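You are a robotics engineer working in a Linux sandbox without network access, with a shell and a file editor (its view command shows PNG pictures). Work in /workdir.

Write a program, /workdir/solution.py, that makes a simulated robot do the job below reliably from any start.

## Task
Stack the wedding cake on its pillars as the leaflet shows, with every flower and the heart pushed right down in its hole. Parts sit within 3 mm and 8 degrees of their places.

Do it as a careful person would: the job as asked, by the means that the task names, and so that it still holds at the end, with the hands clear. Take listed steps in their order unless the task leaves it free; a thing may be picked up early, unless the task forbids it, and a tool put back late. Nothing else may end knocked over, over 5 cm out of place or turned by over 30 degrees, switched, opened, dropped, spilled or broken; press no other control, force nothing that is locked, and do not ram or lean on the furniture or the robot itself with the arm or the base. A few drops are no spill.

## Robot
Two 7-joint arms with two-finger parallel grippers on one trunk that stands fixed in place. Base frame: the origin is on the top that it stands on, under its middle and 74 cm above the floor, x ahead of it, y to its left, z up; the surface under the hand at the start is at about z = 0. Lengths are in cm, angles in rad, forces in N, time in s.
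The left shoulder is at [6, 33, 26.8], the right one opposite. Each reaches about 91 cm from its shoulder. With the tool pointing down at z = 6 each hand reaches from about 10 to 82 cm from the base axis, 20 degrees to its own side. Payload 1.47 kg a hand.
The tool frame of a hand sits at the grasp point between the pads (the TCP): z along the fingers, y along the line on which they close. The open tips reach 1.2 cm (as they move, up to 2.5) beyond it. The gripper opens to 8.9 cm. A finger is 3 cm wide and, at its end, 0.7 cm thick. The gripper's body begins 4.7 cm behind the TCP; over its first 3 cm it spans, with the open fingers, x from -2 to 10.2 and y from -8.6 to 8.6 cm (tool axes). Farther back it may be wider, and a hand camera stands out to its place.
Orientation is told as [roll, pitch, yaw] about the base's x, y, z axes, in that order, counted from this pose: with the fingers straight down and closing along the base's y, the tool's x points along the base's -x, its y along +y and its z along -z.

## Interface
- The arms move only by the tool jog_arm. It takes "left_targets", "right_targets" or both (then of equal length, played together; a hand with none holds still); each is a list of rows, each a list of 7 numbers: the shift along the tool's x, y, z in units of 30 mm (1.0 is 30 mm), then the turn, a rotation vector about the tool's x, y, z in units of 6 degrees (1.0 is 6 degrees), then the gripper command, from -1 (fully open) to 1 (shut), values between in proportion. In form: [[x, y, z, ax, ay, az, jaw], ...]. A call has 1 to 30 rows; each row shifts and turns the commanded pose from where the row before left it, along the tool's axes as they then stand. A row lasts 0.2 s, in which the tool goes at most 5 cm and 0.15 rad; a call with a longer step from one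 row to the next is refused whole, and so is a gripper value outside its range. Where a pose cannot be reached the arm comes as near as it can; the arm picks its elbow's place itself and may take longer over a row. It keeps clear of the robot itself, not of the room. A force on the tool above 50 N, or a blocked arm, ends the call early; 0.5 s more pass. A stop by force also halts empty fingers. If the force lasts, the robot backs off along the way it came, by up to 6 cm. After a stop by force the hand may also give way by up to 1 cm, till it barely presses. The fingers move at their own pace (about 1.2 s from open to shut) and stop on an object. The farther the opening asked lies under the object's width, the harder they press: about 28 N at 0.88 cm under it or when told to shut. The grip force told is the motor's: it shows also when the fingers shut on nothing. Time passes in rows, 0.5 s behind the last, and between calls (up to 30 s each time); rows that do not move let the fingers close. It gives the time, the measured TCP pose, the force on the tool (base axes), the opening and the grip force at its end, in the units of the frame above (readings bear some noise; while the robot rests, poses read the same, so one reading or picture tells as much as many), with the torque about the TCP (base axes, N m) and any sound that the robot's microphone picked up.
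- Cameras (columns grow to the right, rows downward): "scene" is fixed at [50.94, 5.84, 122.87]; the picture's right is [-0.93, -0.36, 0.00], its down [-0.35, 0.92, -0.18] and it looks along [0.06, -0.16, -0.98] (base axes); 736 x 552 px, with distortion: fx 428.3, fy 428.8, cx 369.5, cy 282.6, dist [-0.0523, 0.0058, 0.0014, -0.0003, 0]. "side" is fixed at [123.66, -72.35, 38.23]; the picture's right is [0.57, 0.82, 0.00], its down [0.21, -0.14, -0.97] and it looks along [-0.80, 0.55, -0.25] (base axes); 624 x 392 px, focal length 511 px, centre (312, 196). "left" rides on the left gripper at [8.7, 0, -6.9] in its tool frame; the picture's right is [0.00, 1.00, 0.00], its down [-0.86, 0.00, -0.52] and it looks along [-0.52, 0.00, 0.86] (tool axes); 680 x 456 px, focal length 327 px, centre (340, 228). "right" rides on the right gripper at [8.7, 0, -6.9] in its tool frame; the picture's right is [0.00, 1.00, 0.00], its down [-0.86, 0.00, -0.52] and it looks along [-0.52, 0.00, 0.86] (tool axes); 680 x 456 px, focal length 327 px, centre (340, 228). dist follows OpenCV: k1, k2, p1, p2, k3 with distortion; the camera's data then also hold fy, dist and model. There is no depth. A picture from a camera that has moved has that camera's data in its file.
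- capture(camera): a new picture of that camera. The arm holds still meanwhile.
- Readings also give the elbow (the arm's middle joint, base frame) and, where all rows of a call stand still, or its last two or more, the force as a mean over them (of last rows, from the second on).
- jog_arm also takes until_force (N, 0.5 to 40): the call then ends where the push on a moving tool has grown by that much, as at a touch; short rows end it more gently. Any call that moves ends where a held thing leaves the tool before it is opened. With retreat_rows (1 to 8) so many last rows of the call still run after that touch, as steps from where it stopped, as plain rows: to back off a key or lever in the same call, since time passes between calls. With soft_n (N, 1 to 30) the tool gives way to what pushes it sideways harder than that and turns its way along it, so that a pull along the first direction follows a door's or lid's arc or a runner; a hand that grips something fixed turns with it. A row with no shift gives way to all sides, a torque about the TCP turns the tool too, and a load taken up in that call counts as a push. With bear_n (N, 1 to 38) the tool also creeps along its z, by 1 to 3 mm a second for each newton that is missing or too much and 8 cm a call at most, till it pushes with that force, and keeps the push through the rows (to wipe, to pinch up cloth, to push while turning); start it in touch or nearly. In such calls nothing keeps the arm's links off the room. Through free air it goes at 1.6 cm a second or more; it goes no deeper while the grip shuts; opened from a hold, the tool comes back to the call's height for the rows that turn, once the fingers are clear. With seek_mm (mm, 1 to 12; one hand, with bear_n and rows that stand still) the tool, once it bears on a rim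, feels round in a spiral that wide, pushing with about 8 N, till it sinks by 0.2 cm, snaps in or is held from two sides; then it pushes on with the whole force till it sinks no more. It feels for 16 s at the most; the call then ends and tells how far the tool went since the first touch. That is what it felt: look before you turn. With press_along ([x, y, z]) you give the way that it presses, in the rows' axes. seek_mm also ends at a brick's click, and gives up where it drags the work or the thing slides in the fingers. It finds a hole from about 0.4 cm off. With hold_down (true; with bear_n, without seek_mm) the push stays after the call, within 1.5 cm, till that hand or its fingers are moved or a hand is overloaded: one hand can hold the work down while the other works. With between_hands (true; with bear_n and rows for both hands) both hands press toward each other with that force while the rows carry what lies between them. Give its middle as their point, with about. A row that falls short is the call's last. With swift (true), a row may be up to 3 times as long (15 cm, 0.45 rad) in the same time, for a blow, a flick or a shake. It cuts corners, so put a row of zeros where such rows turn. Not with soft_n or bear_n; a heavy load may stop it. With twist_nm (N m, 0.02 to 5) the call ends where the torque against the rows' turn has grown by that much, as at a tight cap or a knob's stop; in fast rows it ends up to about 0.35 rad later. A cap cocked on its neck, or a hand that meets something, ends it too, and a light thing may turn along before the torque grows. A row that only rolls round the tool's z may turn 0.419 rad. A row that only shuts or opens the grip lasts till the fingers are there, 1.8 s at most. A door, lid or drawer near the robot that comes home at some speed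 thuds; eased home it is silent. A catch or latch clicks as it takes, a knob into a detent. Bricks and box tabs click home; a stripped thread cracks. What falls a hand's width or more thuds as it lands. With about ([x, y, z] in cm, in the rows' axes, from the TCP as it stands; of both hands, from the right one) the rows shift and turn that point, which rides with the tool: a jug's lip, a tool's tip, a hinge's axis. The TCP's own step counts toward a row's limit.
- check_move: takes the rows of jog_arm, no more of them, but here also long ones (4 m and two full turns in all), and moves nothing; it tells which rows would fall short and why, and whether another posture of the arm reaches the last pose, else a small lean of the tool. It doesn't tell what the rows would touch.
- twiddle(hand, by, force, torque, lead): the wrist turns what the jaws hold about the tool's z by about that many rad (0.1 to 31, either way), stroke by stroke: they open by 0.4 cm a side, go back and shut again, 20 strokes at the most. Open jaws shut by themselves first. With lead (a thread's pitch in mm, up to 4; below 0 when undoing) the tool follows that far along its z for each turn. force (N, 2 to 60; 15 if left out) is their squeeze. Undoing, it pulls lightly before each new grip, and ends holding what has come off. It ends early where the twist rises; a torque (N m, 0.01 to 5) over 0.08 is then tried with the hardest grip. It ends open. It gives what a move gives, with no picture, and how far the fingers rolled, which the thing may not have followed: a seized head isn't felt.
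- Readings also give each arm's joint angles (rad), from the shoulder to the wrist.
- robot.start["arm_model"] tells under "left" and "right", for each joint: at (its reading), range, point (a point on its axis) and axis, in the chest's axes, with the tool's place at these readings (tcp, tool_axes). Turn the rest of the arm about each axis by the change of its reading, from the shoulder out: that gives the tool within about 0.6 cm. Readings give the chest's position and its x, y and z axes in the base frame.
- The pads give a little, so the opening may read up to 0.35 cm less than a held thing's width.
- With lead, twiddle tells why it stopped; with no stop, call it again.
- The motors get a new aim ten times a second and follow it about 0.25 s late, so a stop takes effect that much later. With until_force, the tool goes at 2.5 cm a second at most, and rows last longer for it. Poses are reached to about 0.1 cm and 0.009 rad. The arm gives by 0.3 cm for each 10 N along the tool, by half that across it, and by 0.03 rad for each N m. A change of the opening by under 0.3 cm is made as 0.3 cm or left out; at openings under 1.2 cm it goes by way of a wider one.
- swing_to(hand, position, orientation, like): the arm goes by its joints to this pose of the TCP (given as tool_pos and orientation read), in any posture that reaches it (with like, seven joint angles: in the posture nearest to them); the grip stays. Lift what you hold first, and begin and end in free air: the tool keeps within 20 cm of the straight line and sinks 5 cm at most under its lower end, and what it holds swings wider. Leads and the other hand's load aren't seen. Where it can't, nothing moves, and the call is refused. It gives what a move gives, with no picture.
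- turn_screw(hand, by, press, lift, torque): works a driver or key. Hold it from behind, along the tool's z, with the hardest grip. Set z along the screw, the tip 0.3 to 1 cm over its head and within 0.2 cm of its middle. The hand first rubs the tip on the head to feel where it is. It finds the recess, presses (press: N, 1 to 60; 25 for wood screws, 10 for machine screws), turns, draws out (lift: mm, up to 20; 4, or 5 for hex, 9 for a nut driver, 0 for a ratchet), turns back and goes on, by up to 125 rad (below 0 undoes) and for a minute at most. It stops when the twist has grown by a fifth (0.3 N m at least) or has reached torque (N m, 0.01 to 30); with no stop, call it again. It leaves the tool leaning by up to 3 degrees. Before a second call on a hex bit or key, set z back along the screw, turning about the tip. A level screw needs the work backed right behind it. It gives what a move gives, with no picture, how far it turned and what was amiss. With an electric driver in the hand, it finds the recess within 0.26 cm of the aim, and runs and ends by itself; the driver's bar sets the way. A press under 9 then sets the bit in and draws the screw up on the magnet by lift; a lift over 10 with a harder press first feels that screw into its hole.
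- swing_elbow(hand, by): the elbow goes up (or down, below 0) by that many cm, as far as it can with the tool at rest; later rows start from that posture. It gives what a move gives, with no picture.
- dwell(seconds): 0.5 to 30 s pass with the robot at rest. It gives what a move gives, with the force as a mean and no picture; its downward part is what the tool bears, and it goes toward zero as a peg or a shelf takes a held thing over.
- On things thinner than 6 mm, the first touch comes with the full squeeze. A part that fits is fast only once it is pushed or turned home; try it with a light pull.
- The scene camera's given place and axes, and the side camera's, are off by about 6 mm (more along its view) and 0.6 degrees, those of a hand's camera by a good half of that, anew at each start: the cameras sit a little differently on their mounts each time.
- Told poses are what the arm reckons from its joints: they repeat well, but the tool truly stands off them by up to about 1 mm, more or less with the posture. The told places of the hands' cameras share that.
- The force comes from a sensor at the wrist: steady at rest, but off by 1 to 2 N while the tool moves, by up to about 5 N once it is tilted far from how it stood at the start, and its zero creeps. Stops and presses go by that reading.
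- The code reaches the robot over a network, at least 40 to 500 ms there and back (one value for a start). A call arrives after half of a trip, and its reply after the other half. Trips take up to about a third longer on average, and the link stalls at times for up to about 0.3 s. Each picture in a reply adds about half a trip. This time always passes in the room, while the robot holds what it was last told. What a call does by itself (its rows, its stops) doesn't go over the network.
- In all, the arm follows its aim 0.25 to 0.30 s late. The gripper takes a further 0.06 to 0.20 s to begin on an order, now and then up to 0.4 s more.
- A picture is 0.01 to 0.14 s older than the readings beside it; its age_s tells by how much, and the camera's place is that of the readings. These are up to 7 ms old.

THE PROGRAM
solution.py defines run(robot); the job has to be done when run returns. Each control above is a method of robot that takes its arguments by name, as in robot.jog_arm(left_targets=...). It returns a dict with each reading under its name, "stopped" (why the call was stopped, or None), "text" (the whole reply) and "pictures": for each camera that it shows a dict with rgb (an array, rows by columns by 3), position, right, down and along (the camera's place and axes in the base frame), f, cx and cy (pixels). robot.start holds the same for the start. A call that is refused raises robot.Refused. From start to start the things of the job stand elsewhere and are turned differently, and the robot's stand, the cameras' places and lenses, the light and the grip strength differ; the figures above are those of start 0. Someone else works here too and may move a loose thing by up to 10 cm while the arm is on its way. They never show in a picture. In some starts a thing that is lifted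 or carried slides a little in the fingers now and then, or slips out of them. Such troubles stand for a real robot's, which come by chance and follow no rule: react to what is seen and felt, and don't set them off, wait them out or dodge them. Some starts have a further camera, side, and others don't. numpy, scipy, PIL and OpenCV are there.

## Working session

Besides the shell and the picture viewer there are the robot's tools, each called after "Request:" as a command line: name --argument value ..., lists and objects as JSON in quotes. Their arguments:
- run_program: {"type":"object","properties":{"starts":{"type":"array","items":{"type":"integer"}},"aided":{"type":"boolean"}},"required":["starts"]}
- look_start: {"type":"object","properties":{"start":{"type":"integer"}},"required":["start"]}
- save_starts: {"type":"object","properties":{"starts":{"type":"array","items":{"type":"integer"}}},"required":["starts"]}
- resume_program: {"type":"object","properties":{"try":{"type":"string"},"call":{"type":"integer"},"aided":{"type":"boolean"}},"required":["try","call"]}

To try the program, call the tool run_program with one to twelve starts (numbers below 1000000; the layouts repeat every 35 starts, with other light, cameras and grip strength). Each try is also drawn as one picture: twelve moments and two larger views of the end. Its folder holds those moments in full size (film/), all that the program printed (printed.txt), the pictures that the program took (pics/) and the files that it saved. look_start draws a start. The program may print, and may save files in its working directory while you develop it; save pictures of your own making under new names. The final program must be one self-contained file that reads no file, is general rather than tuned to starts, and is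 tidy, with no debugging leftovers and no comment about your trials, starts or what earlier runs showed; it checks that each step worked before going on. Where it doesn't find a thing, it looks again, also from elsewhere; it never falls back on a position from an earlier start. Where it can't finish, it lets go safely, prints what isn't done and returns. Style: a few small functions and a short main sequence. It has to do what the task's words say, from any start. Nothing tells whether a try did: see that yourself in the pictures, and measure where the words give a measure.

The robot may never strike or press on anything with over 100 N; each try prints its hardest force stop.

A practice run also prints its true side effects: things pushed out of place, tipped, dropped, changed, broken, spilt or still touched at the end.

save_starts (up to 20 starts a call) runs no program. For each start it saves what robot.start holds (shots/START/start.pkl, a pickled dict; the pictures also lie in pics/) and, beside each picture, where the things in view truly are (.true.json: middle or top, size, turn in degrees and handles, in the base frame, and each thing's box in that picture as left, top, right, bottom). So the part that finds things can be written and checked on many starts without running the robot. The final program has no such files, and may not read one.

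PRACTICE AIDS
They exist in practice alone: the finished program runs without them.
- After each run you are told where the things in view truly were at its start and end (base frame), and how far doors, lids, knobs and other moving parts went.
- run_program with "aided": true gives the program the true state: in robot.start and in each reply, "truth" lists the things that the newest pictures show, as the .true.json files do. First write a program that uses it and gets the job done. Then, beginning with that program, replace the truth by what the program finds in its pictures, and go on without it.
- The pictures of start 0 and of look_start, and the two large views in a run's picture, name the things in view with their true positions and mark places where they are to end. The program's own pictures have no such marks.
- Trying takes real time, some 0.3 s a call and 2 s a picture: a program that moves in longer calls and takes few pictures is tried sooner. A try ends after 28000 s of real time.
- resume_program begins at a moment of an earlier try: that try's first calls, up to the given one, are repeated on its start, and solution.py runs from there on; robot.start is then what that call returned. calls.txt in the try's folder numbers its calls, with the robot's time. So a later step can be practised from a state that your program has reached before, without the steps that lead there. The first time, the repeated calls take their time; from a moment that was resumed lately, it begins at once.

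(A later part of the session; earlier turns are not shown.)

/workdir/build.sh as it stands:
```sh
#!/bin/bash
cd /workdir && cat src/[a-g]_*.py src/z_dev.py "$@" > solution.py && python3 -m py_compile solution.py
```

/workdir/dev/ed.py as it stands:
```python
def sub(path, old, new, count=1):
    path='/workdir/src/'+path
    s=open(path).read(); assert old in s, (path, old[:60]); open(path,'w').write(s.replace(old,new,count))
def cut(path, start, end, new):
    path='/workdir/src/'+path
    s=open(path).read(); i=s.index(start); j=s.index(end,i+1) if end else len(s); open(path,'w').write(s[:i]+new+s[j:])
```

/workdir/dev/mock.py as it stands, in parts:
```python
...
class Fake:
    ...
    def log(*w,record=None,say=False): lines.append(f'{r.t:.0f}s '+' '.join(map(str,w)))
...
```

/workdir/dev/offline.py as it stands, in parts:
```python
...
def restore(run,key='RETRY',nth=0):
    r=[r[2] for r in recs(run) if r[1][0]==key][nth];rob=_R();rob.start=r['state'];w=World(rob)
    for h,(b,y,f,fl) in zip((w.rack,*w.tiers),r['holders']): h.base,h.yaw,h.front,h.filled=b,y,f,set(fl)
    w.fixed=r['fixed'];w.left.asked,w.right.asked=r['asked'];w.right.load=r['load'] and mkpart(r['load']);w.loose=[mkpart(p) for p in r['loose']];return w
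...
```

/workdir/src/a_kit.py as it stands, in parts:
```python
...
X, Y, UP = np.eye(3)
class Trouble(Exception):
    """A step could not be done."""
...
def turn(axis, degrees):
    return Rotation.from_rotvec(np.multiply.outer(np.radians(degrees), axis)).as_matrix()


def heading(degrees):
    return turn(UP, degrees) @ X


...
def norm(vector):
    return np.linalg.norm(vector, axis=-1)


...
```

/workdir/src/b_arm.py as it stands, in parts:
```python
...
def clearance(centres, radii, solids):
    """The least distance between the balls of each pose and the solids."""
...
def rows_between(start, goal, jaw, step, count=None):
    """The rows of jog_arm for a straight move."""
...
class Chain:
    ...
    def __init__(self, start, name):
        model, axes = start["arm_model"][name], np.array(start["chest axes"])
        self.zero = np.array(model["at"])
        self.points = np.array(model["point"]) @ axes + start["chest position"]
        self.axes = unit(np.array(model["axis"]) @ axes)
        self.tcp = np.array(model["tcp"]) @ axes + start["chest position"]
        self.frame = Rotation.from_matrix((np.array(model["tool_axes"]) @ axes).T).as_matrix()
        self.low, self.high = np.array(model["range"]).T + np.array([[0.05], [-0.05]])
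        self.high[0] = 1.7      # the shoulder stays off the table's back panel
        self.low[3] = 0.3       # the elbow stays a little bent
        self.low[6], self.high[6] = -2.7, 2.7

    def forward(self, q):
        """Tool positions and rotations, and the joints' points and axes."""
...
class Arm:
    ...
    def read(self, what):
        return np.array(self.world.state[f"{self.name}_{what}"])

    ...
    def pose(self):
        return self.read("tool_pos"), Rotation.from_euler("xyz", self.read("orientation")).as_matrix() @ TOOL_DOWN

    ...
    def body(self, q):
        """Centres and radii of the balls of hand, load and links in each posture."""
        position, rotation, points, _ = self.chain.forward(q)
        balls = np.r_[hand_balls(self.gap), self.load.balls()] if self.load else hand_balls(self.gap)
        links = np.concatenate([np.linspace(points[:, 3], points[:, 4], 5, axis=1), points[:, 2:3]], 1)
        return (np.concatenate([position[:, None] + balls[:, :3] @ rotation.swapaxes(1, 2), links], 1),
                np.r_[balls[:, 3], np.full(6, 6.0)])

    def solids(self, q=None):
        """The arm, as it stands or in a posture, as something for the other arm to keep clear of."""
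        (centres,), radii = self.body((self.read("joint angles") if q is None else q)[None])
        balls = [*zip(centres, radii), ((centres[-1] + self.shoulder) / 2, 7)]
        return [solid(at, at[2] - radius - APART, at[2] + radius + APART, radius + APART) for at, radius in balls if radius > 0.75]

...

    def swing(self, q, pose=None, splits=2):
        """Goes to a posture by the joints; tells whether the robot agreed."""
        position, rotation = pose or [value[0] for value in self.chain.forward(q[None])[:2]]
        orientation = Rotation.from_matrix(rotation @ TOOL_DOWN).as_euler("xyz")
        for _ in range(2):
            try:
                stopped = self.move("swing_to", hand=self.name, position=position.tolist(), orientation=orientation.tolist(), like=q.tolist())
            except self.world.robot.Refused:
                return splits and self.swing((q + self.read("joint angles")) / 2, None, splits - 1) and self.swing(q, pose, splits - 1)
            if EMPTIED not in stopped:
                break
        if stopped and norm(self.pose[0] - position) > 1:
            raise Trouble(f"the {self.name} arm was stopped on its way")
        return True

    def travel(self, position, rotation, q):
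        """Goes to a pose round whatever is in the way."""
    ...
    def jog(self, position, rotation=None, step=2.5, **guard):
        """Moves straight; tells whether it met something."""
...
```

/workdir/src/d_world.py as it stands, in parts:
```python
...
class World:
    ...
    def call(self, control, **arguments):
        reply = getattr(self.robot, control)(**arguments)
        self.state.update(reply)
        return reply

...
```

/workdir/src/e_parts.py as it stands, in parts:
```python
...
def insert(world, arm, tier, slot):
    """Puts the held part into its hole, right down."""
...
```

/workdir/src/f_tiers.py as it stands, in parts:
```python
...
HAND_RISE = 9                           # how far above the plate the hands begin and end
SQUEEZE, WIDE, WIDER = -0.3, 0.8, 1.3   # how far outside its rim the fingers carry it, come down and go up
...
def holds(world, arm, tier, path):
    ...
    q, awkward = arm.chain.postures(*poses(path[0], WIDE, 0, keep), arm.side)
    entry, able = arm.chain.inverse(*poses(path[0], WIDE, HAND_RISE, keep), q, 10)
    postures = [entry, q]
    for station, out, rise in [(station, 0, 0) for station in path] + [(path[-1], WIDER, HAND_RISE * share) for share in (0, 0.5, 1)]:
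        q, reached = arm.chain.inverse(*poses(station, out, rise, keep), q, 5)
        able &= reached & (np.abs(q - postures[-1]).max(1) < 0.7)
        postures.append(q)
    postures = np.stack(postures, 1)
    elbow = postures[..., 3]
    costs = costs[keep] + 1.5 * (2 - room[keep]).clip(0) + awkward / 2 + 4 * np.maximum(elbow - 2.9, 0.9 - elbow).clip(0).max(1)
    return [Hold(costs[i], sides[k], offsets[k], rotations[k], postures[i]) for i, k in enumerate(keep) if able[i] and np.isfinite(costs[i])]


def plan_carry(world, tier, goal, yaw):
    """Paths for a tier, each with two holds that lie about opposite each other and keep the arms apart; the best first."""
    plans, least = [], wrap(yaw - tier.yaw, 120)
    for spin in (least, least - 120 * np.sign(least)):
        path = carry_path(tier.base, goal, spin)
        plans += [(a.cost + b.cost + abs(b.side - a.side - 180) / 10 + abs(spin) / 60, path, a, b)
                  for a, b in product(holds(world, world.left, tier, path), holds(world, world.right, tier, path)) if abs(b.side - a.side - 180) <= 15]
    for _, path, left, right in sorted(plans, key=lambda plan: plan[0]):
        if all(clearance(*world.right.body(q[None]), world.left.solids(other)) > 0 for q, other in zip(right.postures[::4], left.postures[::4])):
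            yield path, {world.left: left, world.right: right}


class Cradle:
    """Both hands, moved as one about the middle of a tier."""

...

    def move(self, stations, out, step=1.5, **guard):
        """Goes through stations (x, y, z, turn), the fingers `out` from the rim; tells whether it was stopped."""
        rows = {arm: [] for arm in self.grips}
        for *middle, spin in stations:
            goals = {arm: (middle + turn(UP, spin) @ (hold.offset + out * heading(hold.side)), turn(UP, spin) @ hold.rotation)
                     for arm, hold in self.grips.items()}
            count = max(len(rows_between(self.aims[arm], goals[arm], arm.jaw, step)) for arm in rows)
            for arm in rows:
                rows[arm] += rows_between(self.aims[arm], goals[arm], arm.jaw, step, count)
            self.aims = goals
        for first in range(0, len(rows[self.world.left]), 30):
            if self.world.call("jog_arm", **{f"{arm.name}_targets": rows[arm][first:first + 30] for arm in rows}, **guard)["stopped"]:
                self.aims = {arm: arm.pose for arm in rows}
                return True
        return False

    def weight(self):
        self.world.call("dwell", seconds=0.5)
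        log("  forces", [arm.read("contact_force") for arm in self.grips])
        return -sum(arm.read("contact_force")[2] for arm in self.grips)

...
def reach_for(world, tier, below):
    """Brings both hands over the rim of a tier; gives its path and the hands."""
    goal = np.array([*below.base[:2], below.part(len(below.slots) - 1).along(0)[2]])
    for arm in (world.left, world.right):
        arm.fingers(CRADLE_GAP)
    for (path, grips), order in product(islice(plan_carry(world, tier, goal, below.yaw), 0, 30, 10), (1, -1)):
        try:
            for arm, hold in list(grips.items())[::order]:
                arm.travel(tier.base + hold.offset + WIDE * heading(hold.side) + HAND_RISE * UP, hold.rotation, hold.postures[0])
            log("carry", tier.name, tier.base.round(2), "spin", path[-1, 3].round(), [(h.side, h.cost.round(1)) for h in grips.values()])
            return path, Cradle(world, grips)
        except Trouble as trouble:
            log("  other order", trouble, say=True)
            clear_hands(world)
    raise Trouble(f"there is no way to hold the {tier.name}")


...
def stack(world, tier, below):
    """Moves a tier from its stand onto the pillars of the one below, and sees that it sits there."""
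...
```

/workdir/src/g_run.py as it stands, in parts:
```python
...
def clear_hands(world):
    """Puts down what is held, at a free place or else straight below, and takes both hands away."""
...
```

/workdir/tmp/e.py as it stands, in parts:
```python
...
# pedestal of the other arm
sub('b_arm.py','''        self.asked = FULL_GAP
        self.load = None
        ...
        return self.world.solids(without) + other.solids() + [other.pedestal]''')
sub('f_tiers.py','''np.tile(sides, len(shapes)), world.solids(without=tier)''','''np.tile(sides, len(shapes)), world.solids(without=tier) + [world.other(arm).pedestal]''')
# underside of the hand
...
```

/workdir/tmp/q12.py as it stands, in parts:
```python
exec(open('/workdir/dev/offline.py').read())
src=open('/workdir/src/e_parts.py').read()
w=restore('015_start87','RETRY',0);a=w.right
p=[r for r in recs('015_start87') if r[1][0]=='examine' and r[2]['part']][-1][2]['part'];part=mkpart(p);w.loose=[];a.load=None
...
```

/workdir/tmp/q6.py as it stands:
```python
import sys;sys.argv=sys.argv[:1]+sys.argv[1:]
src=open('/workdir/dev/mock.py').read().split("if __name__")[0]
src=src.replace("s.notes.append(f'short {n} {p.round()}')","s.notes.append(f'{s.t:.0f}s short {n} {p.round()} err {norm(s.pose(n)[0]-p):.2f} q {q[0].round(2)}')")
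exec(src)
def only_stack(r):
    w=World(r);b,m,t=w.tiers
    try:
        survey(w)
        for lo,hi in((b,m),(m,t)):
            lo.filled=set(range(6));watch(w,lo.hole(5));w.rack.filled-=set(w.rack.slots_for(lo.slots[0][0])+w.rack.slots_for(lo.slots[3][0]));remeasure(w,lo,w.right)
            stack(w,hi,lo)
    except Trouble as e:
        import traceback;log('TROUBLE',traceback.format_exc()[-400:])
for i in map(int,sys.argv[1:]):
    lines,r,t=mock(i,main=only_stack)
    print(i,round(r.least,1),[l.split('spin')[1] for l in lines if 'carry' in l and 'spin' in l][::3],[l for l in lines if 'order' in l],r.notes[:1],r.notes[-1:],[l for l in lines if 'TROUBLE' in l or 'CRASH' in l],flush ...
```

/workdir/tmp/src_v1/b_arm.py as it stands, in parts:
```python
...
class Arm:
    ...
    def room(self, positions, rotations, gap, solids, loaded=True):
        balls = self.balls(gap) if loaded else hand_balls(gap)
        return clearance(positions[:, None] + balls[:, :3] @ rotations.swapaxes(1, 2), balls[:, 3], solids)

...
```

```bash
cd /workdir && for s in 75 87 91 4; do echo "== $s"; grep -vE "survey|leaflet|stem|spotted" runs/017_start$s/log.txt | cut -c1-210; done
```

```text
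== 75
[35|p17|57s|3m] examine daisy [[80.2, -19.8, 0.4], [80.1, -19.8, 0.4], [80.1, -19.8, 0.4]] (array([ 80.06, -19.73,   0.42]), array([0., 0., 1.]))
[37|p17|63s|4m] EXP entry [-0.164  0.976  0.148  1.422 -1.33  -0.431  0.833]
[38|p17|66s|4m] STOPPED jog_arm stopped in row 2 (right hand): the arm was blocked (hand on something outside); the commanded pose is now the measured one gap 1.89 load False
[40|p17|68s|4m] EXP held 0.0 [ 80.21 -20.01  17.32] [-0.12   0.885  0.086  1.272 -1.724 -0.443  1.325]
[42|p18|69s|4m] EXP at [ 80.21 -20.02  17.3 ] [-0.12   0.885  0.086  1.272 -1.724 -0.443  1.325]
[42|p18|71s|4m] EXP quarter [ 76. -18.  18.] ok 1.9 dq [-0.02  0.    0.01 -0.   -0.01  0.    0.01]
[42|p18|72s|4m] EXP on [ 65. -19.  19.] ok 1.4 dq [ 0.02 -0.   -0.01  0.01  0.04 -0.   -0.04]
[42|p18|74s|4m] EXP on [ 50. -21.  15.] ok 1.5 dq [-0.02 -0.    0.02  0.   -0.    0.    0.  ]
[42|p18|75s|5m] EXP on [ 41. -24.  11.] ok 1.3 dq [ 0.02  0.   -0.02  0.   -0.02 -0.01  0.01]
[42|p18|75s|5m] EXP on [ 34. -26.   8.] REFUSED it found no way there; nothing moved
== 87
[35|p17|58s|3m] examine daisy [[81.2, -25.0, 1.3], [81.3, -24.8, 1.0], [81.2, -25.0, 0.8]] (array([ 81.15, -24.72,   1.19]), array([ 0.22, -0.92, -0.33]))
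[39|p18|64s|4m] before pick daisy seen True cost 9.75 axis [-0.69  0.58  0.42] z [ 0.17 -0.07 -0.98]
[41|p18|68s|4m]   gripped 2.3 21.9 [-0.2 -0.4 -0.1]
[46|p19|77s|5m] laid down [ 46.  -36.3   1.7] [-0.99 -0.1  -0.11] tilt 24.0 drop 0.45
[54|p22|88s|5m] examine daisy [[46.3, -36.4, 0.8], [46.2, -36.5, 1.0], [46.3, -36.5, 1.1]] (array([ 46.57, -36.42,   1.11]), array([-0.93, -0.22, -0.3 ]))
[56|p23|91s|5m] before pick daisy seen True cost 1.55 axis [-1.   -0.    0.03] z [ 0.26  0.07 -0.96]
[58|p23|95s|5m]   gripped 2.37 26.8 [ 0.  -0.1  0.1]
[59|p23|97s|6m] EXP well held [-1.   -0.    0.03] 2.4
== 91
[35|p17|60s|3m] examine daisy [[76.7, -19.2, 1.2], [76.6, -19.2, 1.1], [76.7, -19.3, 0.9]] (array([ 76.34, -19.28,   1.1 ]), array([ 0.98,  0.21, -0.06]))
[38|p18|66s|4m] before pick daisy seen True cost 5.05 axis [1.   0.   0.03] z [-0.02 -0.   -1.  ]
[40|p18|70s|4m]   gripped 2.41 21.3 [ 0.2  0.2 -0.1]
[45|p19|79s|5m] laid down [ 37.1 -36.7   1.3] [-0.5   0.86 -0.11] tilt 4.0 drop 0.15
[53|p22|94s|5m] examine daisy [[36.9, -36.4, 1.1], [36.9, -36.5, 1.1], [36.9, -36.4, 1.2]] (array([ 37.04, -36.62,   1.26]), array([-0.46,  0.82, -0.34]))
[55|p23|98s|5m] before pick daisy seen True cost 1.52 axis [-0.95  0.    0.31] z [ 0.   -0.04 -1.  ]
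[57|p23|103s|6m]   gripped 2.41 21.3 [-0.1  0.1 -0.2]
[58|p23|104s|6m] EXP well held [-0.95 -0.01  0.31] 2.4
== 4
[36|p17|61s|3m] examine daisy [[83.1, -19.5, 1.5], [83.1, -19.3, 1.2], [83.2, -19.5, 1.0]] (array([ 83.21, -19.19,   1.26]), array([-0.29, -0.89, -0.34]))
[39|p18|65s|4m] before pick daisy seen True cost 2.78 axis [-0.99 -0.   -0.1 ] z [ 0.21  0.39 -0.9 ]
[41|p18|70s|4m]   gripped 2.36 16.3 [ 0.  -0.1  0.1]
[42|p18|71s|4m] EXP well held [-0.99  0.01 -0.11] 1.9750399368623948
```

```bash
cd /workdir && python3 - <<'E'
import sys;sys.path.insert(0,'dev')
from ed import sub,cut
sub('b_arm.py','''    def swing(self, q, pose=None, splits=2):
        """Goes to a posture by the joints; tells whether the robot agreed."""
''','''    def creep(self, q):
        """Follows the tool's path to a posture near by in guarded steps; tells whether it got there."""
        positions, rotations, _, _ = self.chain.forward(np.linspace(self.read("joint angles"), q, 4)[1:])
        log("CREEP", positions[-1].round(), say=True)
        return not any(self.jog(*pose, until_force=8) or norm(self.pose[0] - pose[0]) > 1 for pose in zip(positions, rotations))

    def swing(self, q, pose=None, splits=2):
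        """Goes to a posture by the joints, in parts if the robot refuses the whole; tells whether it got there."""
''')
sub('b_arm.py','''                return splits and self.swing((q + self.read("joint angles")) / 2, None, splits - 1) and self.swing(q, pose, splits - 1)
''','''                halfway = (q + self.read("joint angles")) / 2
                return self.swing(halfway, None, splits - 1) and self.swing(q, pose, splits - 1) if splits else self.creep(q)
''')
E
./build.sh && (python3 tmp/q6.py $(seq 0 17) > tmp/ma.txt 2>&1 & python3 tmp/q6.py $(seq 18 34) > tmp/mb.txt 2>&1; wait); cat tmp/ma.txt tmp/mb.txt | cut -c1-230
```

```text
0 7.4 [' -4.0 [(45.0, 0.7), (225.0, 0.2)]'] [] [] [] []
1 8.4 [' -6.0 [(40.0, 0.4), (220.0, 1.8)]'] [] [] [] []
2 6.9 [' 2.0 [(40.0, 0.6), (220.0, 0.4)]'] [] [] [] []
3 7.0 [' 80.0 [(45.0, 0.6), (225.0, 1.2)]'] [] [] [] []
4 7.4 [' 0.0 [(45.0, 0.5), (225.0, 0.3)]'] [] [] [] []
5 6.9 [' 0.0 [(40.0, 0.6), (230.0, 0.7)]'] [] [] [] []
6 6.3 [' -26.0 [(45.0, 1.2), (225.0, 0.3)]'] [] [] [] []
7 7.1 [' 4.0 [(40.0, 0.7), (230.0, 0.7)]'] [] [] [] []
8 7.3 [' 6.0 [(40.0, 0.6), (230.0, 0.7)]'] [] ['83s short right [16. -1. 17.] err 0.27 q [ 1.53 -0.16 -0.34  2.36 -3.   -0.62  0.19]'] ['83s short right [16. -1. 17.] err 0.27 q [ 1.53 -0.16 -0.34  2.36 -3.   -0.62  0.19]'] []
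9 6.9 [' 2.0 [(40.0, 0.5), (230.0, 0.8)]'] [] ['83s short right [16. -0. 17.] err 0.40 q [ 1.57 -0.15 -0.38  2.35 -3.   -0.62  0.2 ]'] ['83s short right [17. -1. 17.] err 0.18 q [ 1.55 -0.17 -0.4   2.36 -3.   -0.62  0.14]'] []
10 8.0 [' -2.0 [(45.0, 1.0), (235.0, 0.9)]'] [] [] [] []
11 7.7 [' -2.0 [(45.0, 0.5), (230.0, 0.7)]'] [] [] [] []
12 6.8 [' -1.0 [(45.0, 0.6), (230.0, 0.7)]'] [] [] [] []
13 7.6 [' -3.0 [(40.0, 0.5), (220.0, 1.0)]'] [] [] [] []
14 7.4 [' -10.0 [(45.0, 0.4), (225.0, 1.1)]'] [] [] [] []
15 5.4 [' 90.0 [(-10.0, 0.6), (170.0, 1.0)]'] [] [] [] []
16 6.7 [' -8.0 [(45.0, 0.5), (235.0, 0.9)]'] [] [] [] []
17 6.3 [' 10.0 [(-5.0, 0.6), (170.0, 0.8)]'] [] [] [] []
18 6.5 [' -1.0 [(45.0, 0.9), (235.0, 1.3)]'] [] [] [] []
19 7.2 [' -2.0 [(45.0, 0.4), (225.0, 0.8)]'] [] [] [] []
20 5.4 [' -23.0 [(45.0, 0.9), (225.0, 1.1)]'] [] [] [] []
21 6.0 [' 0.0 [(-5.0, 0.6), (170.0, 3.1)]'] [] [] [] []
22 4.5 [' 95.0 [(-5.0, 0.8), (175.0, 2.0)]'] [] [] [] []
23 7.5 [' 34.0 [(40.0, 0.6), (220.0, 1.8)]'] [] [] [] []
24 6.2 [' 4.0 [(40.0, 0.6), (220.0, 1.3)]'] [] [] [] []
25 7.3 [' -3.0 [(45.0, 0.5), (225.0, 0.3)]'] [] [] [] []
26 7.0 [' -4.0 [(45.0, 0.5), (230.0, 0.7)]'] [] [] [] []
27 7.2 [' -2.0 [(40.0, 0.4), (220.0, 0.8)]'] [] [] [] []
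28 7.4 [' -4.0 [(45.0, 0.7), (225.0, 1.2)]'] [] [] [] []
29 6.7 [' -2.0 [(45.0, 0.5), (240.0, 0.8)]'] [] [] [] []
30 7.0 [' 23.0 [(50.0, 0.5), (230.0, 0.8)]'] [] [] [] []
31 6.4 [' -10.0 [(45.0, 0.5), (240.0, 0.8)]'] [] [] [] []
32 6.9 [' 3.0 [(40.0, 0.4), (230.0, 0.7)]'] [] [] [] []
33 7.1 [' 0.0 [(40.0, 0.5), (220.0, 0.4)]'] [] [] [] []
34 6.9 [' -9.0 [(45.0, 0.6), (225.0, 0.6)]'] [] [] [] []
```

```bash
cd /workdir && python3 - <<'E'
exec(open('/workdir/dev/offline.py').read())
w=restore('015_start87','RETRY',0);print(np.array(w.robot.start['arm_model']['right']['range']).T)
import sys;sys.path.insert(0,'dev')
from ed import sub,cut
sub('b_arm.py','''        self.low[6], self.high[6] = -2.7, 2.7
''','''        self.low[4::2], self.high[4::2] = -2.7, 2.7
''')
E
./build.sh; sed -i 's/\]\[::3\],/],/' tmp/q6.py; (python3 tmp/q6.py 8 9 15 17 21 1 10 > tmp/ma.txt 2>&1 & python3 tmp/q6.py 22 18 16 29 31 23 20 > tmp/mb.txt 2>&1; wait); cat tmp/ma.txt tmp/mb.txt | cut -c1-330
```

```text
[[-3.05433 -2.02458 -3.05433 -0.05236 -3.05433 -1.65806 -3.05433]
 [ 3.05433  2.05949  3.05433  3.15905  3.05433  3.10669  3.05433]]
8 5.9 [' 6.0 [(40.0, 0.6), (220.0, 1.9)]', ' 6.0 [(45.0, 0.4), (225.0, 0.8)]'] [] [] [] []
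9 6.7 [' 2.0 [(40.0, 0.5), (220.0, 1.8)]', ' 2.0 [(50.0, 0.7), (230.0, 0.6)]'] [] [] [] []
15 5.4 [' 90.0 [(-10.0, 0.6), (170.0, 1.0)]', ' -30.0 [(100.0, 1.7), (280.0, 0.4)]'] [] [] [] []
17 6.3 [' 10.0 [(-5.0, 0.6), (170.0, 0.8)]', ' 10.0 [(100.0, 1.8), (280.0, 0.4)]'] [] [] [] []
21 6.0 [' 0.0 [(-5.0, 0.6), (170.0, 3.1)]', ' 2.0 [(100.0, 2.7), (280.0, 0.6)]'] [] [] [] []
1 8.4 [' -6.0 [(40.0, 0.4), (220.0, 1.8)]', ' -6.0 [(100.0, 1.6), (280.0, 0.5)]'] [] [] [] []
10 5.4 [' -2.0 [(125.0, 2.6), (305.0, 0.9)]', ' -2.0 [(45.0, 0.4), (225.0, 0.2)]'] [] [] [] []
22 4.5 [' 95.0 [(-5.0, 0.8), (175.0, 2.0)]', ' -25.0 [(50.0, 1.1), (230.0, 1.1)]'] [] [] [] []
18 6.5 [' -1.0 [(130.0, 2.4), (310.0, 0.9)]', ' -1.0 [(45.0, 0.5), (225.0, 0.2)]'] [] [] [] []
16 6.7 [' -8.0 [(45.0, 0.5), (240.0, 1.6)]', ' -8.0 [(50.0, 0.7), (230.0, 0.2)]'] [] ['70s short right [14. -6.  5.] err 2.09 q [ 0.38 -0.41  0.67  3.11 -1.09 -0.27 -2.  ]'] ['98s short right [ 35. -19.  22.] err 0.00 q [ 1.27 -1.31 -0.9   2.84 -0.9   1.02 -3.  ]'] []
29 6.4 [' -2.0 [(130.0, 2.5), (310.0, 0.8)]', ' -2.0 [(50.0, 0.9), (230.0, 0.9)]'] [] [] [] []
31 6.6 [' -10.0 [(55.0, 1.8), (245.0, 1.0)]', ' -10.0 [(50.0, 0.7), (230.0, 0.9)]'] [] ['81s short right [15. -5.  9.] err 0.13 q [ 1.41 -0.54 -0.43  3.11 -1.06  0.17 -2.28]'] ['98s short right [ 35. -21.  21.] err 0.00 q [ 1.3  -1.39 -0.97  2.82 -0.99  1.15 -3.  ]'] []
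23 7.5 [' 34.0 [(40.0, 0.6), (220.0, 1.8)]', ' 34.0 [(50.0, 0.6), (230.0, 1.2)]'] [] [] [] []
20 5.4 [' -23.0 [(45.0, 0.9), (225.0, 1.1)]', ' -23.0 [(55.0, 1.3), (235.0, 0.9)]'] [] [] [] []
```

```bash
cd /workdir && grep -n "check_move\|def swing_to\|def jog_arm" dev/mock.py; python3 - <<'E'
import sys;sys.path.insert(0,'dev')
from ed import sub,cut
sub('b_arm.py','''        self.low[4::2], self.high[4::2] = -2.7, 2.7
''','''        self.low[6], self.high[6] = -2.7, 2.7
''')
sub('f_tiers.py','''    elbow = postures[..., 3]
    costs = costs[keep] + 1.5 * (2 - room[keep]).clip(0) + awkward / 2 + 4 * np.maximum(elbow - 2.9, 0.9 - elbow).clip(0).max(1)
''','''    strain = np.max([postures[..., 3] - 2.9, 0.9 - postures[..., 3], np.abs(postures[..., 4]) - 2.8], (0, 2)).clip(0)
    costs = costs[keep] + 1.5 * (2 - room[keep]).clip(0) + awkward / 2 + 6 * strain
''')
sub('f_tiers.py','''    for _, path, left, right in sorted(plans, key=lambda plan: plan[0]):
        if all(clearance(*world.right.body(q[None]), world.left.solids(other)) > 0 for q, other in zip(right.postures[::4], left.postures[::4])):
            yield path, {world.left: left, world.right: right}
''','''    for _, path, left, right in sorted(plans, key=lambda plan: plan[0]):
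        postures = np.stack([left.postures[::4], right.postures[::4]], 1)
        if all(np.abs(postures - other).max() > 0.5 for other in given) and \\
                all(clearance(*world.right.body(q[None]), world.left.solids(other)) > 0 for other, q in postures):
            given.append(postures)
            yield path, {world.left: left, world.right: right}
''')
sub('f_tiers.py','plans, least = [], wrap','plans, given, least = [], [], wrap')
cut('f_tiers.py','''    def move(self, stations, out''','''    def weight''','''    def rows(self, stations, out, step):
        """Both hands' rows through stations (x, y, z, turn), the fingers `out` from the rim; and the last poses."""
        rows, poses = {arm: [] for arm in self.grips}, self.aims
        for *middle, spin in stations:
            goals = {arm: (middle + turn(UP, spin) @ (hold.offset + out * heading(hold.side)), turn(UP, spin) @ hold.rotation)
                     for arm, hold in self.grips.items()}
            count = max(len(rows_between(poses[arm], goals[arm], arm.jaw, step)) for arm in rows)
            for arm in rows:
                rows[arm] += rows_between(poses[arm], goals[arm], arm.jaw, step, count)
            poses = goals
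        return {f"{arm.name}_targets": rows[arm] for arm in rows}, poses

    def in_reach(self, path):
        rows, _ = self.rows([*path, path[-1] + [0, 0, HAND_RISE, 0]], WIDE / 2, 30)
        return "fall short" not in self.world.robot.check_move(**rows)["text"]

    def move(self, stations, out, step=1.5, **guard):
        """Goes through the stations; tells whether it was stopped."""
        rows, self.aims = self.rows(stations, out, step)
        for first in range(0, len(rows["left_targets"]), 30):
            if self.world.call("jog_arm", **{hand: rows[hand][first:first + 30] for hand in rows}, **guard)["stopped"]:
                self.aims = {arm: arm.pose for arm in self.grips}
                return True
        return False

''')
cut('f_tiers.py','''    for (path, grips), order in product(''','''    raise Trouble(f"there is no way to hold''','''    for path, grips in islice(plan_carry(world, tier, goal, below.yaw), 6):
        for order in (1, -1):
            with suppress(Trouble):
                for arm, hold in list(grips.items())[::order]:
                    arm.travel(tier.base + hold.offset + WIDE * heading(hold.side) + HAND_RISE * UP, hold.rotation, hold.postures[0])
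                hands = Cradle(world, grips)
                log("carry", tier.name, tier.base.round(2), "spin", path[-1, 3].round(), [(h.side, h.cost.round(1)) for h in grips.values()])
                if hands.in_reach(path):
                    return path, hands
                break
            log("  other order", say=True)
            clear_hands(world)
''')
sub('f_tiers.py','''        return "fall short" not in self.world.robot.check_move(**rows)["text"]
''','''        text = self.world.robot.check_move(**rows)["text"]
        log("  check", text[:300], say="fall short" in text)
        return "fall short" not in text
''')
E
sed -n 1,200p dev/mock.py | grep -n "def \|class " | head -30
```

```text
17:    def swing_to(s,hand,position,orientation,like):
26:    def jog_arm(s,left_targets=None,right_targets=None,**g):
4:class Fake:
5:    class Refused(Exception): pass
6:    def __init__(s,i):
11:    def pose(s,n): return [v[0] for v in s.ch[n].forward(s.q[n][None])[:2]]
12:    def reply(s,dt,stopped=None):
17:    def swing_to(s,hand,position,orientation,like):
26:    def jog_arm(s,left_targets=None,right_targets=None,**g):
39:    def dwell(s,seconds): return s.reply(seconds+.5)
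40:    def capture(s,camera):
43:def layout(i):
46:def mock(i,strays=(),main=None):
55:    def locate_holders(w):
60:    def map_leaflet(w):
62:    def occupancy(h,v): return set(h.filled)-({s[0] for s in strays} if not h.plate else set()),({s[0] for s in strays} if not h.plate else set(range(len(h.slots))))-(set(h.filled) if h.plate else set())
63:    def spot_loose(w,views):
66:    def heads(a,b,kind,known=()): return [p.head for p in G['W'].loose if p.kind is kind]
67:    def flower_at(head,kind,views):
73:    def pick(w,arm,part,solids):
75:        def fingers(g):
86:    def log(*w,record=None,say=False): lines.append(f'{r.t:.0f}s '+' '.join(map(str,w)))
```

```bash
cd /workdir && sed -i 's/^    def dwell(s,seconds): return s.reply(seconds+.5)/&\n    def check_move(s,**k): return dict(text="every row is in reach")/' dev/mock.py && ./build.sh && (python3 tmp/q6.py 8 9 16 10 > tmp/ma.txt 2>&1 & python3 tmp/q6.py 18 29 31 21 > tmp/mb.txt 2>&1; wait); cat tmp/ma.txt tmp/mb.txt | cut -c1-330; python3 dev/mock.py 17 | cut -c1-300 | tail -5
```

```text
8 4.3 [' 6.0 [(10.0, 0.4), (190.0, 2.1)]', ' 6.0 [(45.0, 0.4), (225.0, 0.8)]'] [] [] [] []
9 6.7 [' 2.0 [(40.0, 0.5), (220.0, 1.9)]', ' 2.0 [(50.0, 0.7), (230.0, 0.6)]'] [] [] [] []
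16 6.7 [' -8.0 [(45.0, 0.5), (235.0, 0.9)]', ' -8.0 [(50.0, 0.7), (230.0, 0.2)]'] [] [] [] []
10 8.0 [' -2.0 [(45.0, 1.0), (235.0, 0.9)]', ' -2.0 [(45.0, 0.4), (225.0, 0.2)]'] [] [] [] []
18 6.5 [' -1.0 [(45.0, 0.9), (235.0, 1.4)]', ' -1.0 [(45.0, 0.5), (225.0, 0.2)]'] [] [] [] []
29 6.7 [' -2.0 [(45.0, 0.5), (240.0, 0.8)]', ' -2.0 [(50.0, 1.0), (230.0, 0.9)]'] [] [] [] []
31 6.4 [' -10.0 [(45.0, 0.5), (240.0, 0.8)]', ' -10.0 [(50.0, 0.8), (230.0, 0.9)]'] [] [] [] []
21 6.0 [' 0.0 [(-5.0, 0.6), (170.0, 3.1)]', ' 2.0 [(95.0, 2.5), (275.0, 0.9)]'] [] [] [] []
574s   push 3 depth 2.9 of 2.4 False [0 0 0] 0.65
577s   after False
585s   press 4 proud -0.6
592s checked top tier [0, 1, 2, 3] [] [46.9 -6.3 26.2] 22.0
597s end
```

Request:
run_program --starts '[110,122,126,45]'

```text
start 110: the program ran to its end; ended at 583 s after 388 calls; force stops 0; side effects: none; picture: runs/018_start110/film.png
truly, at the start (base frame, cm): bottom cake tier middle [49.3, -6.2, 4.4], turned 135.0 degrees; large sugar rose middle [69.4, -36.6, 3.6], turned 135.0 degrees; large sugar rose middle [65.2, -32.4, 3.6], turned 135.0 degrees; large sugar rose middle [61.0, -28.1, 3.6], turned 135.0 degrees; long cake pillar middle [65.5, -40.6, 7.4], turned 135.0 degrees; long cake pillar middle [61.2, -36.3, 7.4], turned 135.0 degrees; long cake pillar middle [57.0, -32.1, 7.4], turned 135.0 degrees; middle cake tier middle [22.4, 6.8, 7.0], turned 135.0 degrees; small sugar rose middle [73.4, -32.7, 3.4], turned 135.0 degrees; small sugar rose middle [69.2, -28.4, 3.4], turned 135.0 degrees; small sugar rose middle [64.9, -24.2, 3.4], turned 135.0 degrees; short cake pillar middle [60.7, -19.9, 6.6], turned 135.0 degrees; short cake pillar middle [56.7, -23.9, 6.6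], turned 135.0 degrees; short cake pillar middle [52.7, -27.9, 6.6], turned 135.0 degrees; top cake tier middle [24.7, 27.0, 6.7], turned 135.0 degrees; yellow sugar daisy middle [80.1, -19.7, 2.0], turned -129.0 degrees
truly, at the end (base frame, cm): bottom cake tier middle [49.3, -6.2, 4.4], turned 135.0 degrees; large sugar rose middle [54.6, -0.9, 8.7], turned 135.0 degrees; large sugar rose middle [42.0, -4.2, 8.7], turned 137.0 degrees; large sugar rose middle [51.2, -13.4, 8.7], turned 135.0 degrees; long cake pillar middle [47.7, -0.4, 7.7], turned 126.0 degrees; long cake pillar middle [55.0, -7.7, 7.7], turned 134.0 degrees; long cake pillar middle [45.0, -10.4, 7.8], turned 134.0 degrees; middle cake tier middle [49.3, -6.1, 17.3], turned 135.0 degrees; small sugar rose middle [53.0, -2.5, 21.0], turned 135.0 degrees; small sugar rose middle [44.3, -4.8, 21.0], turned 136.0 degrees; small sugar rose middle [50.7, -11.2, 21.0], turned 136.0 degrees; short cake pillar middle [48.1, -2.0, 20.4], turned 163.0 degrees; short cake pillar middle [53.4, -7.2, 20.4], turned 151.0 degrees; short cake pillar middle [46.2, -9.2, 20.4], turned 166.0 degrees; top cake tier middle [49.3, -6.1, 28.8], turned 135.0 degrees; yellow sugar daisy middle [50.1, -9.1, 32.0], turned 128.0 degrees
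[383|p94|583s|47m] end

start 122: the program ran to its end; ended at 562 s after 349 calls; force stops 0; side effects: none; picture: runs/018_start122/film.png
truly, at the start (base frame, cm): bottom cake tier middle [46.9, -6.3, 4.4], turned 142.0 degrees; large sugar rose middle [69.4, -36.6, 3.6], turned 135.0 degrees; large sugar rose middle [65.2, -32.4, 3.6], turned 135.0 degrees; large sugar rose middle [61.0, -28.1, 3.6], turned 135.0 degrees; long cake pillar middle [65.5, -40.6, 7.4], turned 135.0 degrees; long cake pillar middle [61.2, -36.3, 7.4], turned 135.0 degrees; long cake pillar middle [57.0, -32.1, 7.4], turned 135.0 degrees; middle cake tier middle [20.4, 8.7, 7.0], turned 132.0 degrees; small sugar rose middle [69.9, -8.8, 2.2], turned -154.0 degrees; small sugar rose middle [69.2, -28.4, 3.4], turned 135.0 degrees; small sugar rose middle [64.9, -24.2, 3.4], turned 135.0 degrees; short cake pillar middle [60.7, -19.9, 6.6], turned 135.0 degrees; short cake pillar middle [56.7, -23.9, 6.6], turned 135.0 degrees; short cake pillar middle [52.7, -27.9, 6.6], turned 135.0 degrees; top cake tier middle [23.8, 28.7, 6.7], turned 132.0 degrees; yellow sugar daisy middle [81.4, -26.2, 0.8], turned -151.0 degrees
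truly, at the end (base frame, cm): bottom cake tier middle [46.9, -6.3, 4.4], turned 142.0 degrees; large sugar rose middle [51.6, -0.4, 8.7], turned 136.0 degrees; large sugar rose middle [39.5, -5.1, 8.7], turned 135.0 degrees; large sugar rose middle [49.6, -13.2, 8.7], turned 136.0 degrees; long cake pillar middle [44.7, -0.7, 7.8], turned 132.0 degrees; long cake pillar middle [52.9, -7.2, 7.8], turned 125.0 degrees; long cake pillar middle [43.2, -11.0, 7.8], turned 147.0 degrees; middle cake tier middle [46.9, -6.4, 17.3], turned 141.0 degrees; small sugar rose middle [48.8, -11.2, 21.0], turned -113.0 degrees; small sugar rose middle [50.2, -2.3, 21.0], turned 132.0 degrees; small sugar rose middle [41.8, -5.6, 21.0], turned 135.0 degrees; short cake pillar middle [45.3, -2.4, 20.5], turned 156.0 degrees; short cake pillar middle [51.2, -7.0, 20.5], turned 127.0 degrees; short cake pillar middle [44.2, -9.7, 20.5], turned 96.0 degrees; top cake tier middle [25.7, -23.0, 3.6], turned 147.0 degrees; yellow sugar daisy middle [81.4, -26.2, 0.8], turned -151.0 degrees
[175|p46|286s|20m] CREEP [ 57. -25.  23.]
[326|p80|536s|42m] PEGS missed [0. 0. 0.]
Stopped: the top tier is not in sight.
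Not done: the top tier lacks daisy, daisy, daisy, heart.
[343|p83|562s|44m] end

start 126: the program ran to its end; ended at 525 s after 294 calls; force stops 0; side effects: wc top on the floor; picture: runs/018_start126/film.png
truly, at the start (base frame, cm): bottom cake tier middle [35.4, -9.8, 4.4], turned 136.0 degrees; large sugar rose middle [62.4, -36.6, 3.6], turned 135.0 degrees; large sugar rose middle [58.1, -32.4, 3.6], turned 135.0 degrees; large sugar rose middle [53.9, -28.1, 3.6], turned 135.0 degrees; long cake pillar middle [58.4, -40.6, 7.4], turned 135.0 degrees; long cake pillar middle [54.2, -36.3, 7.4], turned 135.0 degrees; long cake pillar middle [49.9, -32.1, 7.4], turned 135.0 degrees; middle cake tier middle [16.6, 6.9, 7.0], turned 136.0 degrees; small sugar rose middle [66.3, -32.7, 3.4], turned 135.0 degrees; small sugar rose middle [62.1, -28.4, 3.4], turned 135.0 degrees; small sugar rose middle [57.8, -24.2, 3.4], turned 135.0 degrees; short cake pillar middle [53.6, -19.9, 6.6], turned 135.0 degrees; short cake pillar middle [49.6, -23.9, 6.6], turned 135.0 degrees; short cake pillar middle [45.7, -27.9, 6.6], turned 135.0 degrees; top cake tier middle [19.6, 26.7, 6.7], turned 134.0 degrees; yellow sugar daisy middle [57.2, -10.7, 2.0], turned 59.0 degrees
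truly, at the end (base frame, cm): bottom cake tier middle [35.4, -9.8, 4.4], turned 136.0 degrees; large sugar rose middle [40.6, -4.3, 8.7], turned 136.0 degrees; large sugar rose middle [28.1, -7.9, 8.7], turned 136.0 degrees; large sugar rose middle [37.5, -16.9, 8.7], turned 136.0 degrees; long cake pillar middle [33.7, -4.0, 7.8], turned 135.0 degrees; long cake pillar middle [41.2, -11.2, 7.8], turned 135.0 degrees; long cake pillar middle [31.2, -14.1, 7.8], turned 136.0 degrees; middle cake tier middle [35.4, -9.7, 17.3], turned 136.0 degrees; small sugar rose middle [39.0, -6.0, 21.0], turned 135.0 degrees; small sugar rose middle [30.4, -8.5, 21.0], turned 136.0 degrees; small sugar rose middle [36.8, -14.7, 21.0], turned 137.0 degrees; short cake pillar middle [34.2, -5.6, 20.5], turned 135.0 degrees; short cake pillar middle [39.6, -10.8, 20.5], turned 150.0 degrees; short cake pillar middle [32.4, -12.8, 20.5], turned 151.0 degrees; top cake tier middle [48.6, 52.5, -70.4], turned 135.0 degrees; yellow sugar daisy middle [57.2, -10.7, 2.0], turned 59.0 degrees
[273|p69|482s|38m]   placed True False [ -8.69  38.92 -22.2 ] 12.2
Stopped: the top tier is not in sight.
Not done: the top tier is not on its pillars.
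Not done: the top tier lacks daisy, daisy, daisy, heart.
[291|p73|525s|41m] end

start 45: the program ran to its end; ended at 808 s after 446 calls; force stops 0; side effects: none; picture: runs/018_start45/film.png
truly, at the start (base frame, cm): bottom cake tier middle [43.9, -11.8, 4.4], turned 134.0 degrees; large sugar rose middle [65.9, -40.2, 3.6], turned 135.0 degrees; large sugar rose middle [61.7, -35.9, 3.6], turned 135.0 degrees; large sugar rose middle [57.4, -31.7, 3.6], turned 135.0 degrees; long cake pillar middle [61.9, -44.1, 7.4], turned 135.0 degrees; long cake pillar middle [57.7, -39.9, 7.4], turned 135.0 degrees; long cake pillar middle [53.5, -35.6, 7.4], turned 135.0 degrees; middle cake tier middle [20.7, 2.7, 7.0], turned 136.0 degrees; small sugar rose middle [69.9, -36.2, 3.4], turned 135.0 degrees; small sugar rose middle [65.6, -32.0, 3.4], turned 135.0 degrees; small sugar rose middle [61.4, -27.7, 3.4], turned 135.0 degrees; short cake pillar middle [57.1, -23.5, 6.6], turned 135.0 degrees; short cake pillar middle [53.2, -27.4, 6.6], turned 135.0 degrees; short cake pillar middle [49.2, -31.4, 6.6], turned 135.0 degrees; top cake tier middle [22.8, 22.9, 6.7], turned 136.0 degrees; yellow sugar daisy middle [79.0, -27.4, 0.8], turned 20.0 degrees
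truly, at the end (base frame, cm): bottom cake tier middle [43.9, -11.7, 4.4], turned 134.0 degrees; large sugar rose middle [49.3, -6.5, 8.7], turned 136.0 degrees; large sugar rose middle [36.7, -9.7, 8.7], turned 137.0 degrees; large sugar rose middle [45.8, -19.0, 8.7], turned 136.0 degrees; long cake pillar middle [42.4, -6.0, 7.7], turned 126.0 degrees; long cake pillar middle [49.7, -13.4, 7.7], turned 128.0 degrees; long cake pillar middle [39.6, -16.0, 7.8], turned 125.0 degrees; middle cake tier middle [43.9, -11.7, 17.3], turned 134.0 degrees; small sugar rose middle [47.7, -8.1, 21.0], turned 138.0 degrees; small sugar rose middle [38.9, -10.4, 21.0], turned 136.0 degrees; small sugar rose middle [45.2, -16.7, 21.0], turned 136.0 degrees; short cake pillar middle [42.8, -7.5, 20.4], turned 149.0 degrees; short cake pillar middle [48.0, -12.9, 20.4], turned 150.0 degrees; short cake pillar middle [40.8, -14.7, 20.4], turned 150.0 degrees; top cake tier middle [43.9, -11.7, 28.8], turned 134.0 degrees; yellow sugar daisy middle [44.7, -14.7, 32.0], turned -13.0 degrees
[145|p39|273s|20m] PEGS missed [0. 0. 0.]
[150|p39|279s|21m] PEGS missed [0.4 0.  0. ]
[155|p39|286s|22m] PEGS missed [0.2        0.34641016 0.        ]
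[160|p39|293s|23m] PEGS missed [-0.2         0.34641016  0.        ]
[165|p39|299s|24m] PEGS missed [-0.4  0.   0. ]
[170|p39|306s|25m] PEGS missed [-0.2        -0.34641016  0.        ]
[175|p39|312s|26m] PEGS missed [ 0.2        -0.34641016  0.        ]
[186|p40|340s|28m]   placed True False [-23.03  14.42 -10.35] 1.9
[207|p41|389s|31m] PEGS missed [0. 0. 0.]
[212|p41|396s|32m] PEGS missed [0.4 0.  0. ]
[441|p95|808s|60m] end
```

```bash
cd /workdir && for s in 122 126 45; do echo "== $s"; grep -E "carry|forces|weight|PEGS|placed|check |SOUND|STOP|REFUSED|CREEP|RETRY|order" runs/018_start$s/log.txt | cut -c1-200 | head -48; done
```

```text
== 122
[134|p37|212s|16m] carry middle tier [20.25  8.75  4.  ] spin 9.0 [(-5.0, 0.7), (170.0, 0.8)]
[134|p37|212s|16m]   check every row is in reach
[138|p39|218s|16m]   forces [array([-0.5,  0. ,  0.5]), array([ 0.1,  0.5, -1.3])]
[141|p39|222s|16m]   forces [array([ 3.2, -0.3, -1.8]), array([-3.3,  1. , -3.3])]
[141|p39|222s|16m]   weight 4.3
[145|p39|233s|17m]   forces [array([ 3.8,  0.7, -1.4]), array([-4.2,  0.4, -3.6])]
[147|p39|235s|17m]   forces [array([ 5.1,  0.3, -1.2]), array([-4.9,  0.8, -2.6])]
[155|p40|249s|18m]   placed True True [-0.11 -0.03  0.  ] 0.1
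[174|p46|283s|20m] REFUSED swing_to it found no way there; nothing moved [ 45.  -34.   18.1] [ 0.57  0.07  0.06  2.84  1.29 -0.97 -0.26]
[175|p46|286s|20m] REFUSED swing_to it found no way there; nothing moved [ 45.  -34.   18.1] [ 0.57  0.07  0.06  2.84  1.29 -0.97 -0.26]
[175|p46|286s|20m] REFUSED swing_to it found no way there; nothing moved [ 56.8 -24.8  23.4] [ 0.39 -0.07  0.03  2.56  0.95 -0.36  0.11]
[175|p46|286s|20m] CREEP [ 57. -25.  23.]
[213|p54|356s|26m] REFUSED swing_to it found no way there; nothing moved [ 51.1 -22.4  33.8] [ 0.75 -0.09  0.01  2.6   1.21 -1.04 -0.47]
[313|p78|508s|39m] carry top tier [23.72 28.76  4.  ] spin 10.0 [(50.0, 0.8), (230.0, 1.6)]
[313|p78|508s|39m]   check every row is in reach
[317|p80|514s|40m]   forces [array([-0.3,  0.4,  0.7]), array([ 0.8,  0.6, -0.1])]
[320|p80|518s|40m]   forces [array([ 1.7,  1.9, -0.3]), array([-1.2, -0.9, -1.2])]
[320|p80|518s|40m]   weight 2.1
[324|p80|533s|42m]   forces [array([0.9, 3.3, 0.2]), array([-1.8, -2.6,  3.2])]
[326|p80|536s|42m]   forces [array([0.4, 3.5, 1. ]), array([-1.6, -2.2,  4.4])]
[326|p80|536s|42m] PEGS missed [0. 0. 0.]
[329|p80|539s|43m]   forces [array([-0.5,  0.3,  0.7]), array([0.7, 0.5, 0.1])]
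[331|p80|542s|43m]   forces [array([-0.6,  0.5,  1.1]), array([0.7, 0.5, 0.1])]
== 126
[135|p37|236s|17m] carry middle tier [16.6   6.99  4.  ] spin -0.0 [(-5.0, 0.6), (170.0, 3.0)]
[135|p37|236s|17m]   check every row is in reach
[139|p39|243s|18m]   forces [array([ 0.6,  0. , -0.1]), array([-0.4,  0. , -0.8])]
[142|p39|247s|18m]   forces [array([ 3.7, -0.1, -2.5]), array([-3.5, -0.1, -3. ])]
[142|p39|247s|18m]   weight 4.6
[146|p39|258s|18m]   forces [array([ 5.2,  0.1, -2.1]), array([-5.2, -0.5, -2.8])]
[148|p39|261s|19m]   forces [array([ 5.2,  0.4, -2.2]), array([-5. , -0.3, -2.8])]
[157|p40|278s|20m]   placed True True [-0.    0.05  0.  ] -0.1
[261|p65|453s|36m] carry top tier [19.53 26.87  4.  ] spin 2.0 [(95.0, 2.5), (275.0, 0.9)]
[261|p65|453s|36m]   check every row is in reach
[273|p69|482s|38m]   placed True False [ -8.69  38.92 -22.2 ] 12.2
[280|p70|499s|39m] carry top tier [26.71 29.25  4.  ] spin -12.0 [(60.0, 0.4), (240.0, 0.2)]
[280|p70|499s|39m]   check every row is in reach
== 45
[132|p37|246s|18m] carry middle tier [20.82  2.71  4.  ] spin -2.0 [(45.0, 1.0), (235.0, 0.9)]
[132|p37|246s|18m]   check every row is in reach
[136|p39|254s|18m]   forces [array([-0.6, -0.2,  0.2]), array([-0.8,  0.4,  0.7])]
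[139|p39|259s|19m]   forces [array([ 1.8,  2.1, -1.5]), array([-3.1, -1.8, -1.3])]
[139|p39|259s|19m]   weight 3.7
[143|p39|270s|20m]   forces [array([ 2. ,  3. , -1.3]), array([-2.8, -2.4, -1.4])]
[145|p39|273s|20m]   forces [array([ 1.6,  2.8, -1.2]), array([-3. , -2.3,  1.4])]
[145|p39|273s|20m] PEGS missed [0. 0. 0.]
[148|p39|277s|21m]   forces [array([ 1.2,  2.6, -1.5]), array([-2.6, -2.5, -1.4])]
[150|p39|279s|21m]   forces [array([ 0.3,  2.7, -0.8]), array([-6.4, -3.8,  0.2])]
[150|p39|279s|21m] PEGS missed [0.4 0.  0. ]
[153|p39|283s|22m]   forces [array([ 2.4,  3.2, -1.2]), array([-3.6, -3.8, -1.1])]
[155|p39|286s|22m]   forces [array([1.8, 1.4, 1.1]), array([-5. , -5.9,  2.7])]
[155|p39|286s|22m] PEGS missed [0.2        0.34641016 0.        ]
[158|p39|290s|23m]   forces [array([ 2.2,  2.8, -1.6]), array([-3.1, -2.4, -1.1])]
[160|p39|293s|23m]   forces [array([ 2.6,  1.4, -0.1]), array([-2.3, -4.2,  0.8])]
[160|p39|293s|23m] PEGS missed [-0.2         0.34641016  0.        ]
[163|p39|296s|24m]   forces [array([ 2.5,  3. , -1.6]), array([-3.3, -2.4, -1.1])]
[165|p39|299s|24m]   forces [array([ 2.7,  2.6, -0.4]), array([-0.6, -2. ,  0.6])]
[165|p39|299s|24m] PEGS missed [-0.4  0.   0. ]
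[168|p39|303s|25m]   forces [array([ 1.9,  3.6, -1.4]), array([-3.4, -2.9, -1.3])]
[170|p39|306s|25m]   forces [array([2.5, 4.8, 1. ]), array([-2.4, -0.2,  1. ])]
[170|p39|306s|25m] PEGS missed [-0.2        -0.34641016  0.        ]
[173|p39|310s|26m]   forces [array([ 2.4,  3. , -2. ]), array([-3.9, -2.5, -1.3])]
[175|p39|312s|26m]   forces [array([1.2, 5.1, 1.1]), array([-5.2, -1.5,  1.5])]
[175|p39|312s|26m] PEGS missed [ 0.2        -0.34641016  0.        ]
[186|p40|340s|28m]   placed True False [-23.03  14.42 -10.35] 1.9
[196|p41|364s|29m] carry middle tier [20.91  2.63  4.  ] spin -2.0 [(45.0, 0.9), (235.0, 0.9)]
[196|p41|364s|29m]   check every row is in reach
[198|p41|370s|30m]   forces [array([-0.6,  0.2,  0.3]), array([-1. ,  0.2,  1. ])]
[201|p41|375s|30m]   forces [array([ 1.9,  2. , -2.1]), array([-3. , -1.4, -1.5])]
[201|p41|375s|30m]   weight 4.9
[205|p41|386s|31m]   forces [array([ 2. ,  2.1, -1.5]), array([-3.2, -1.9, -1.3])]
[207|p41|389s|31m]   forces [array([ 2.1,  2.7, -0.9]), array([-3.9, -2.1,  1.8])]
[207|p41|389s|31m] PEGS missed [0. 0. 0.]
[210|p41|393s|31m]   forces [array([ 2.1,  2.2, -1.7]), array([-3.6, -2.4, -1.4])]
[212|p41|396s|32m]   forces [array([ 1.4,  2.2, -1. ]), array([-5.4, -3. ,  1.1])]
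[212|p41|396s|32m] PEGS missed [0.4 0.  0. ]
[215|p41|400s|32m]   forces [array([ 2.3,  2.8, -1.8]), array([-3.6, -2.4, -1.6])]
[217|p41|402s|32m]   forces [array([ 2.2,  0.6, -1.4]), array([-5.5, -3.8,  0.3])]
[225|p42|420s|34m]   placed True True [0.08 0.06 0.  ] 0.0
[332|p67|601s|49m] carry top tier [22.98 22.89  4.  ] spin -2.0 [(45.0, 0.4), (225.0, 0.2)]
[332|p67|601s|49m]   check every row is in reach
[336|p69|609s|49m]   forces [array([-0.7,  0.5,  0.7]), array([-1.2,  0.3,  0.9])]
[339|p69|614s|49m]   forces [array([ 0.9,  2.5, -0.4]), array([-2.5, -1.9, -0.3])]
[339|p69|614s|49m]   weight 2.3
[343|p69|629s|50m]   forces [array([ 0.4,  1.9, -0.4]), array([-1.5, -0.9, -0.1])]
[345|p69|632s|50m]   forces [array([ 0.5,  2.3, -0.7]), array([-1.6, -1.4, -0.3])]
```

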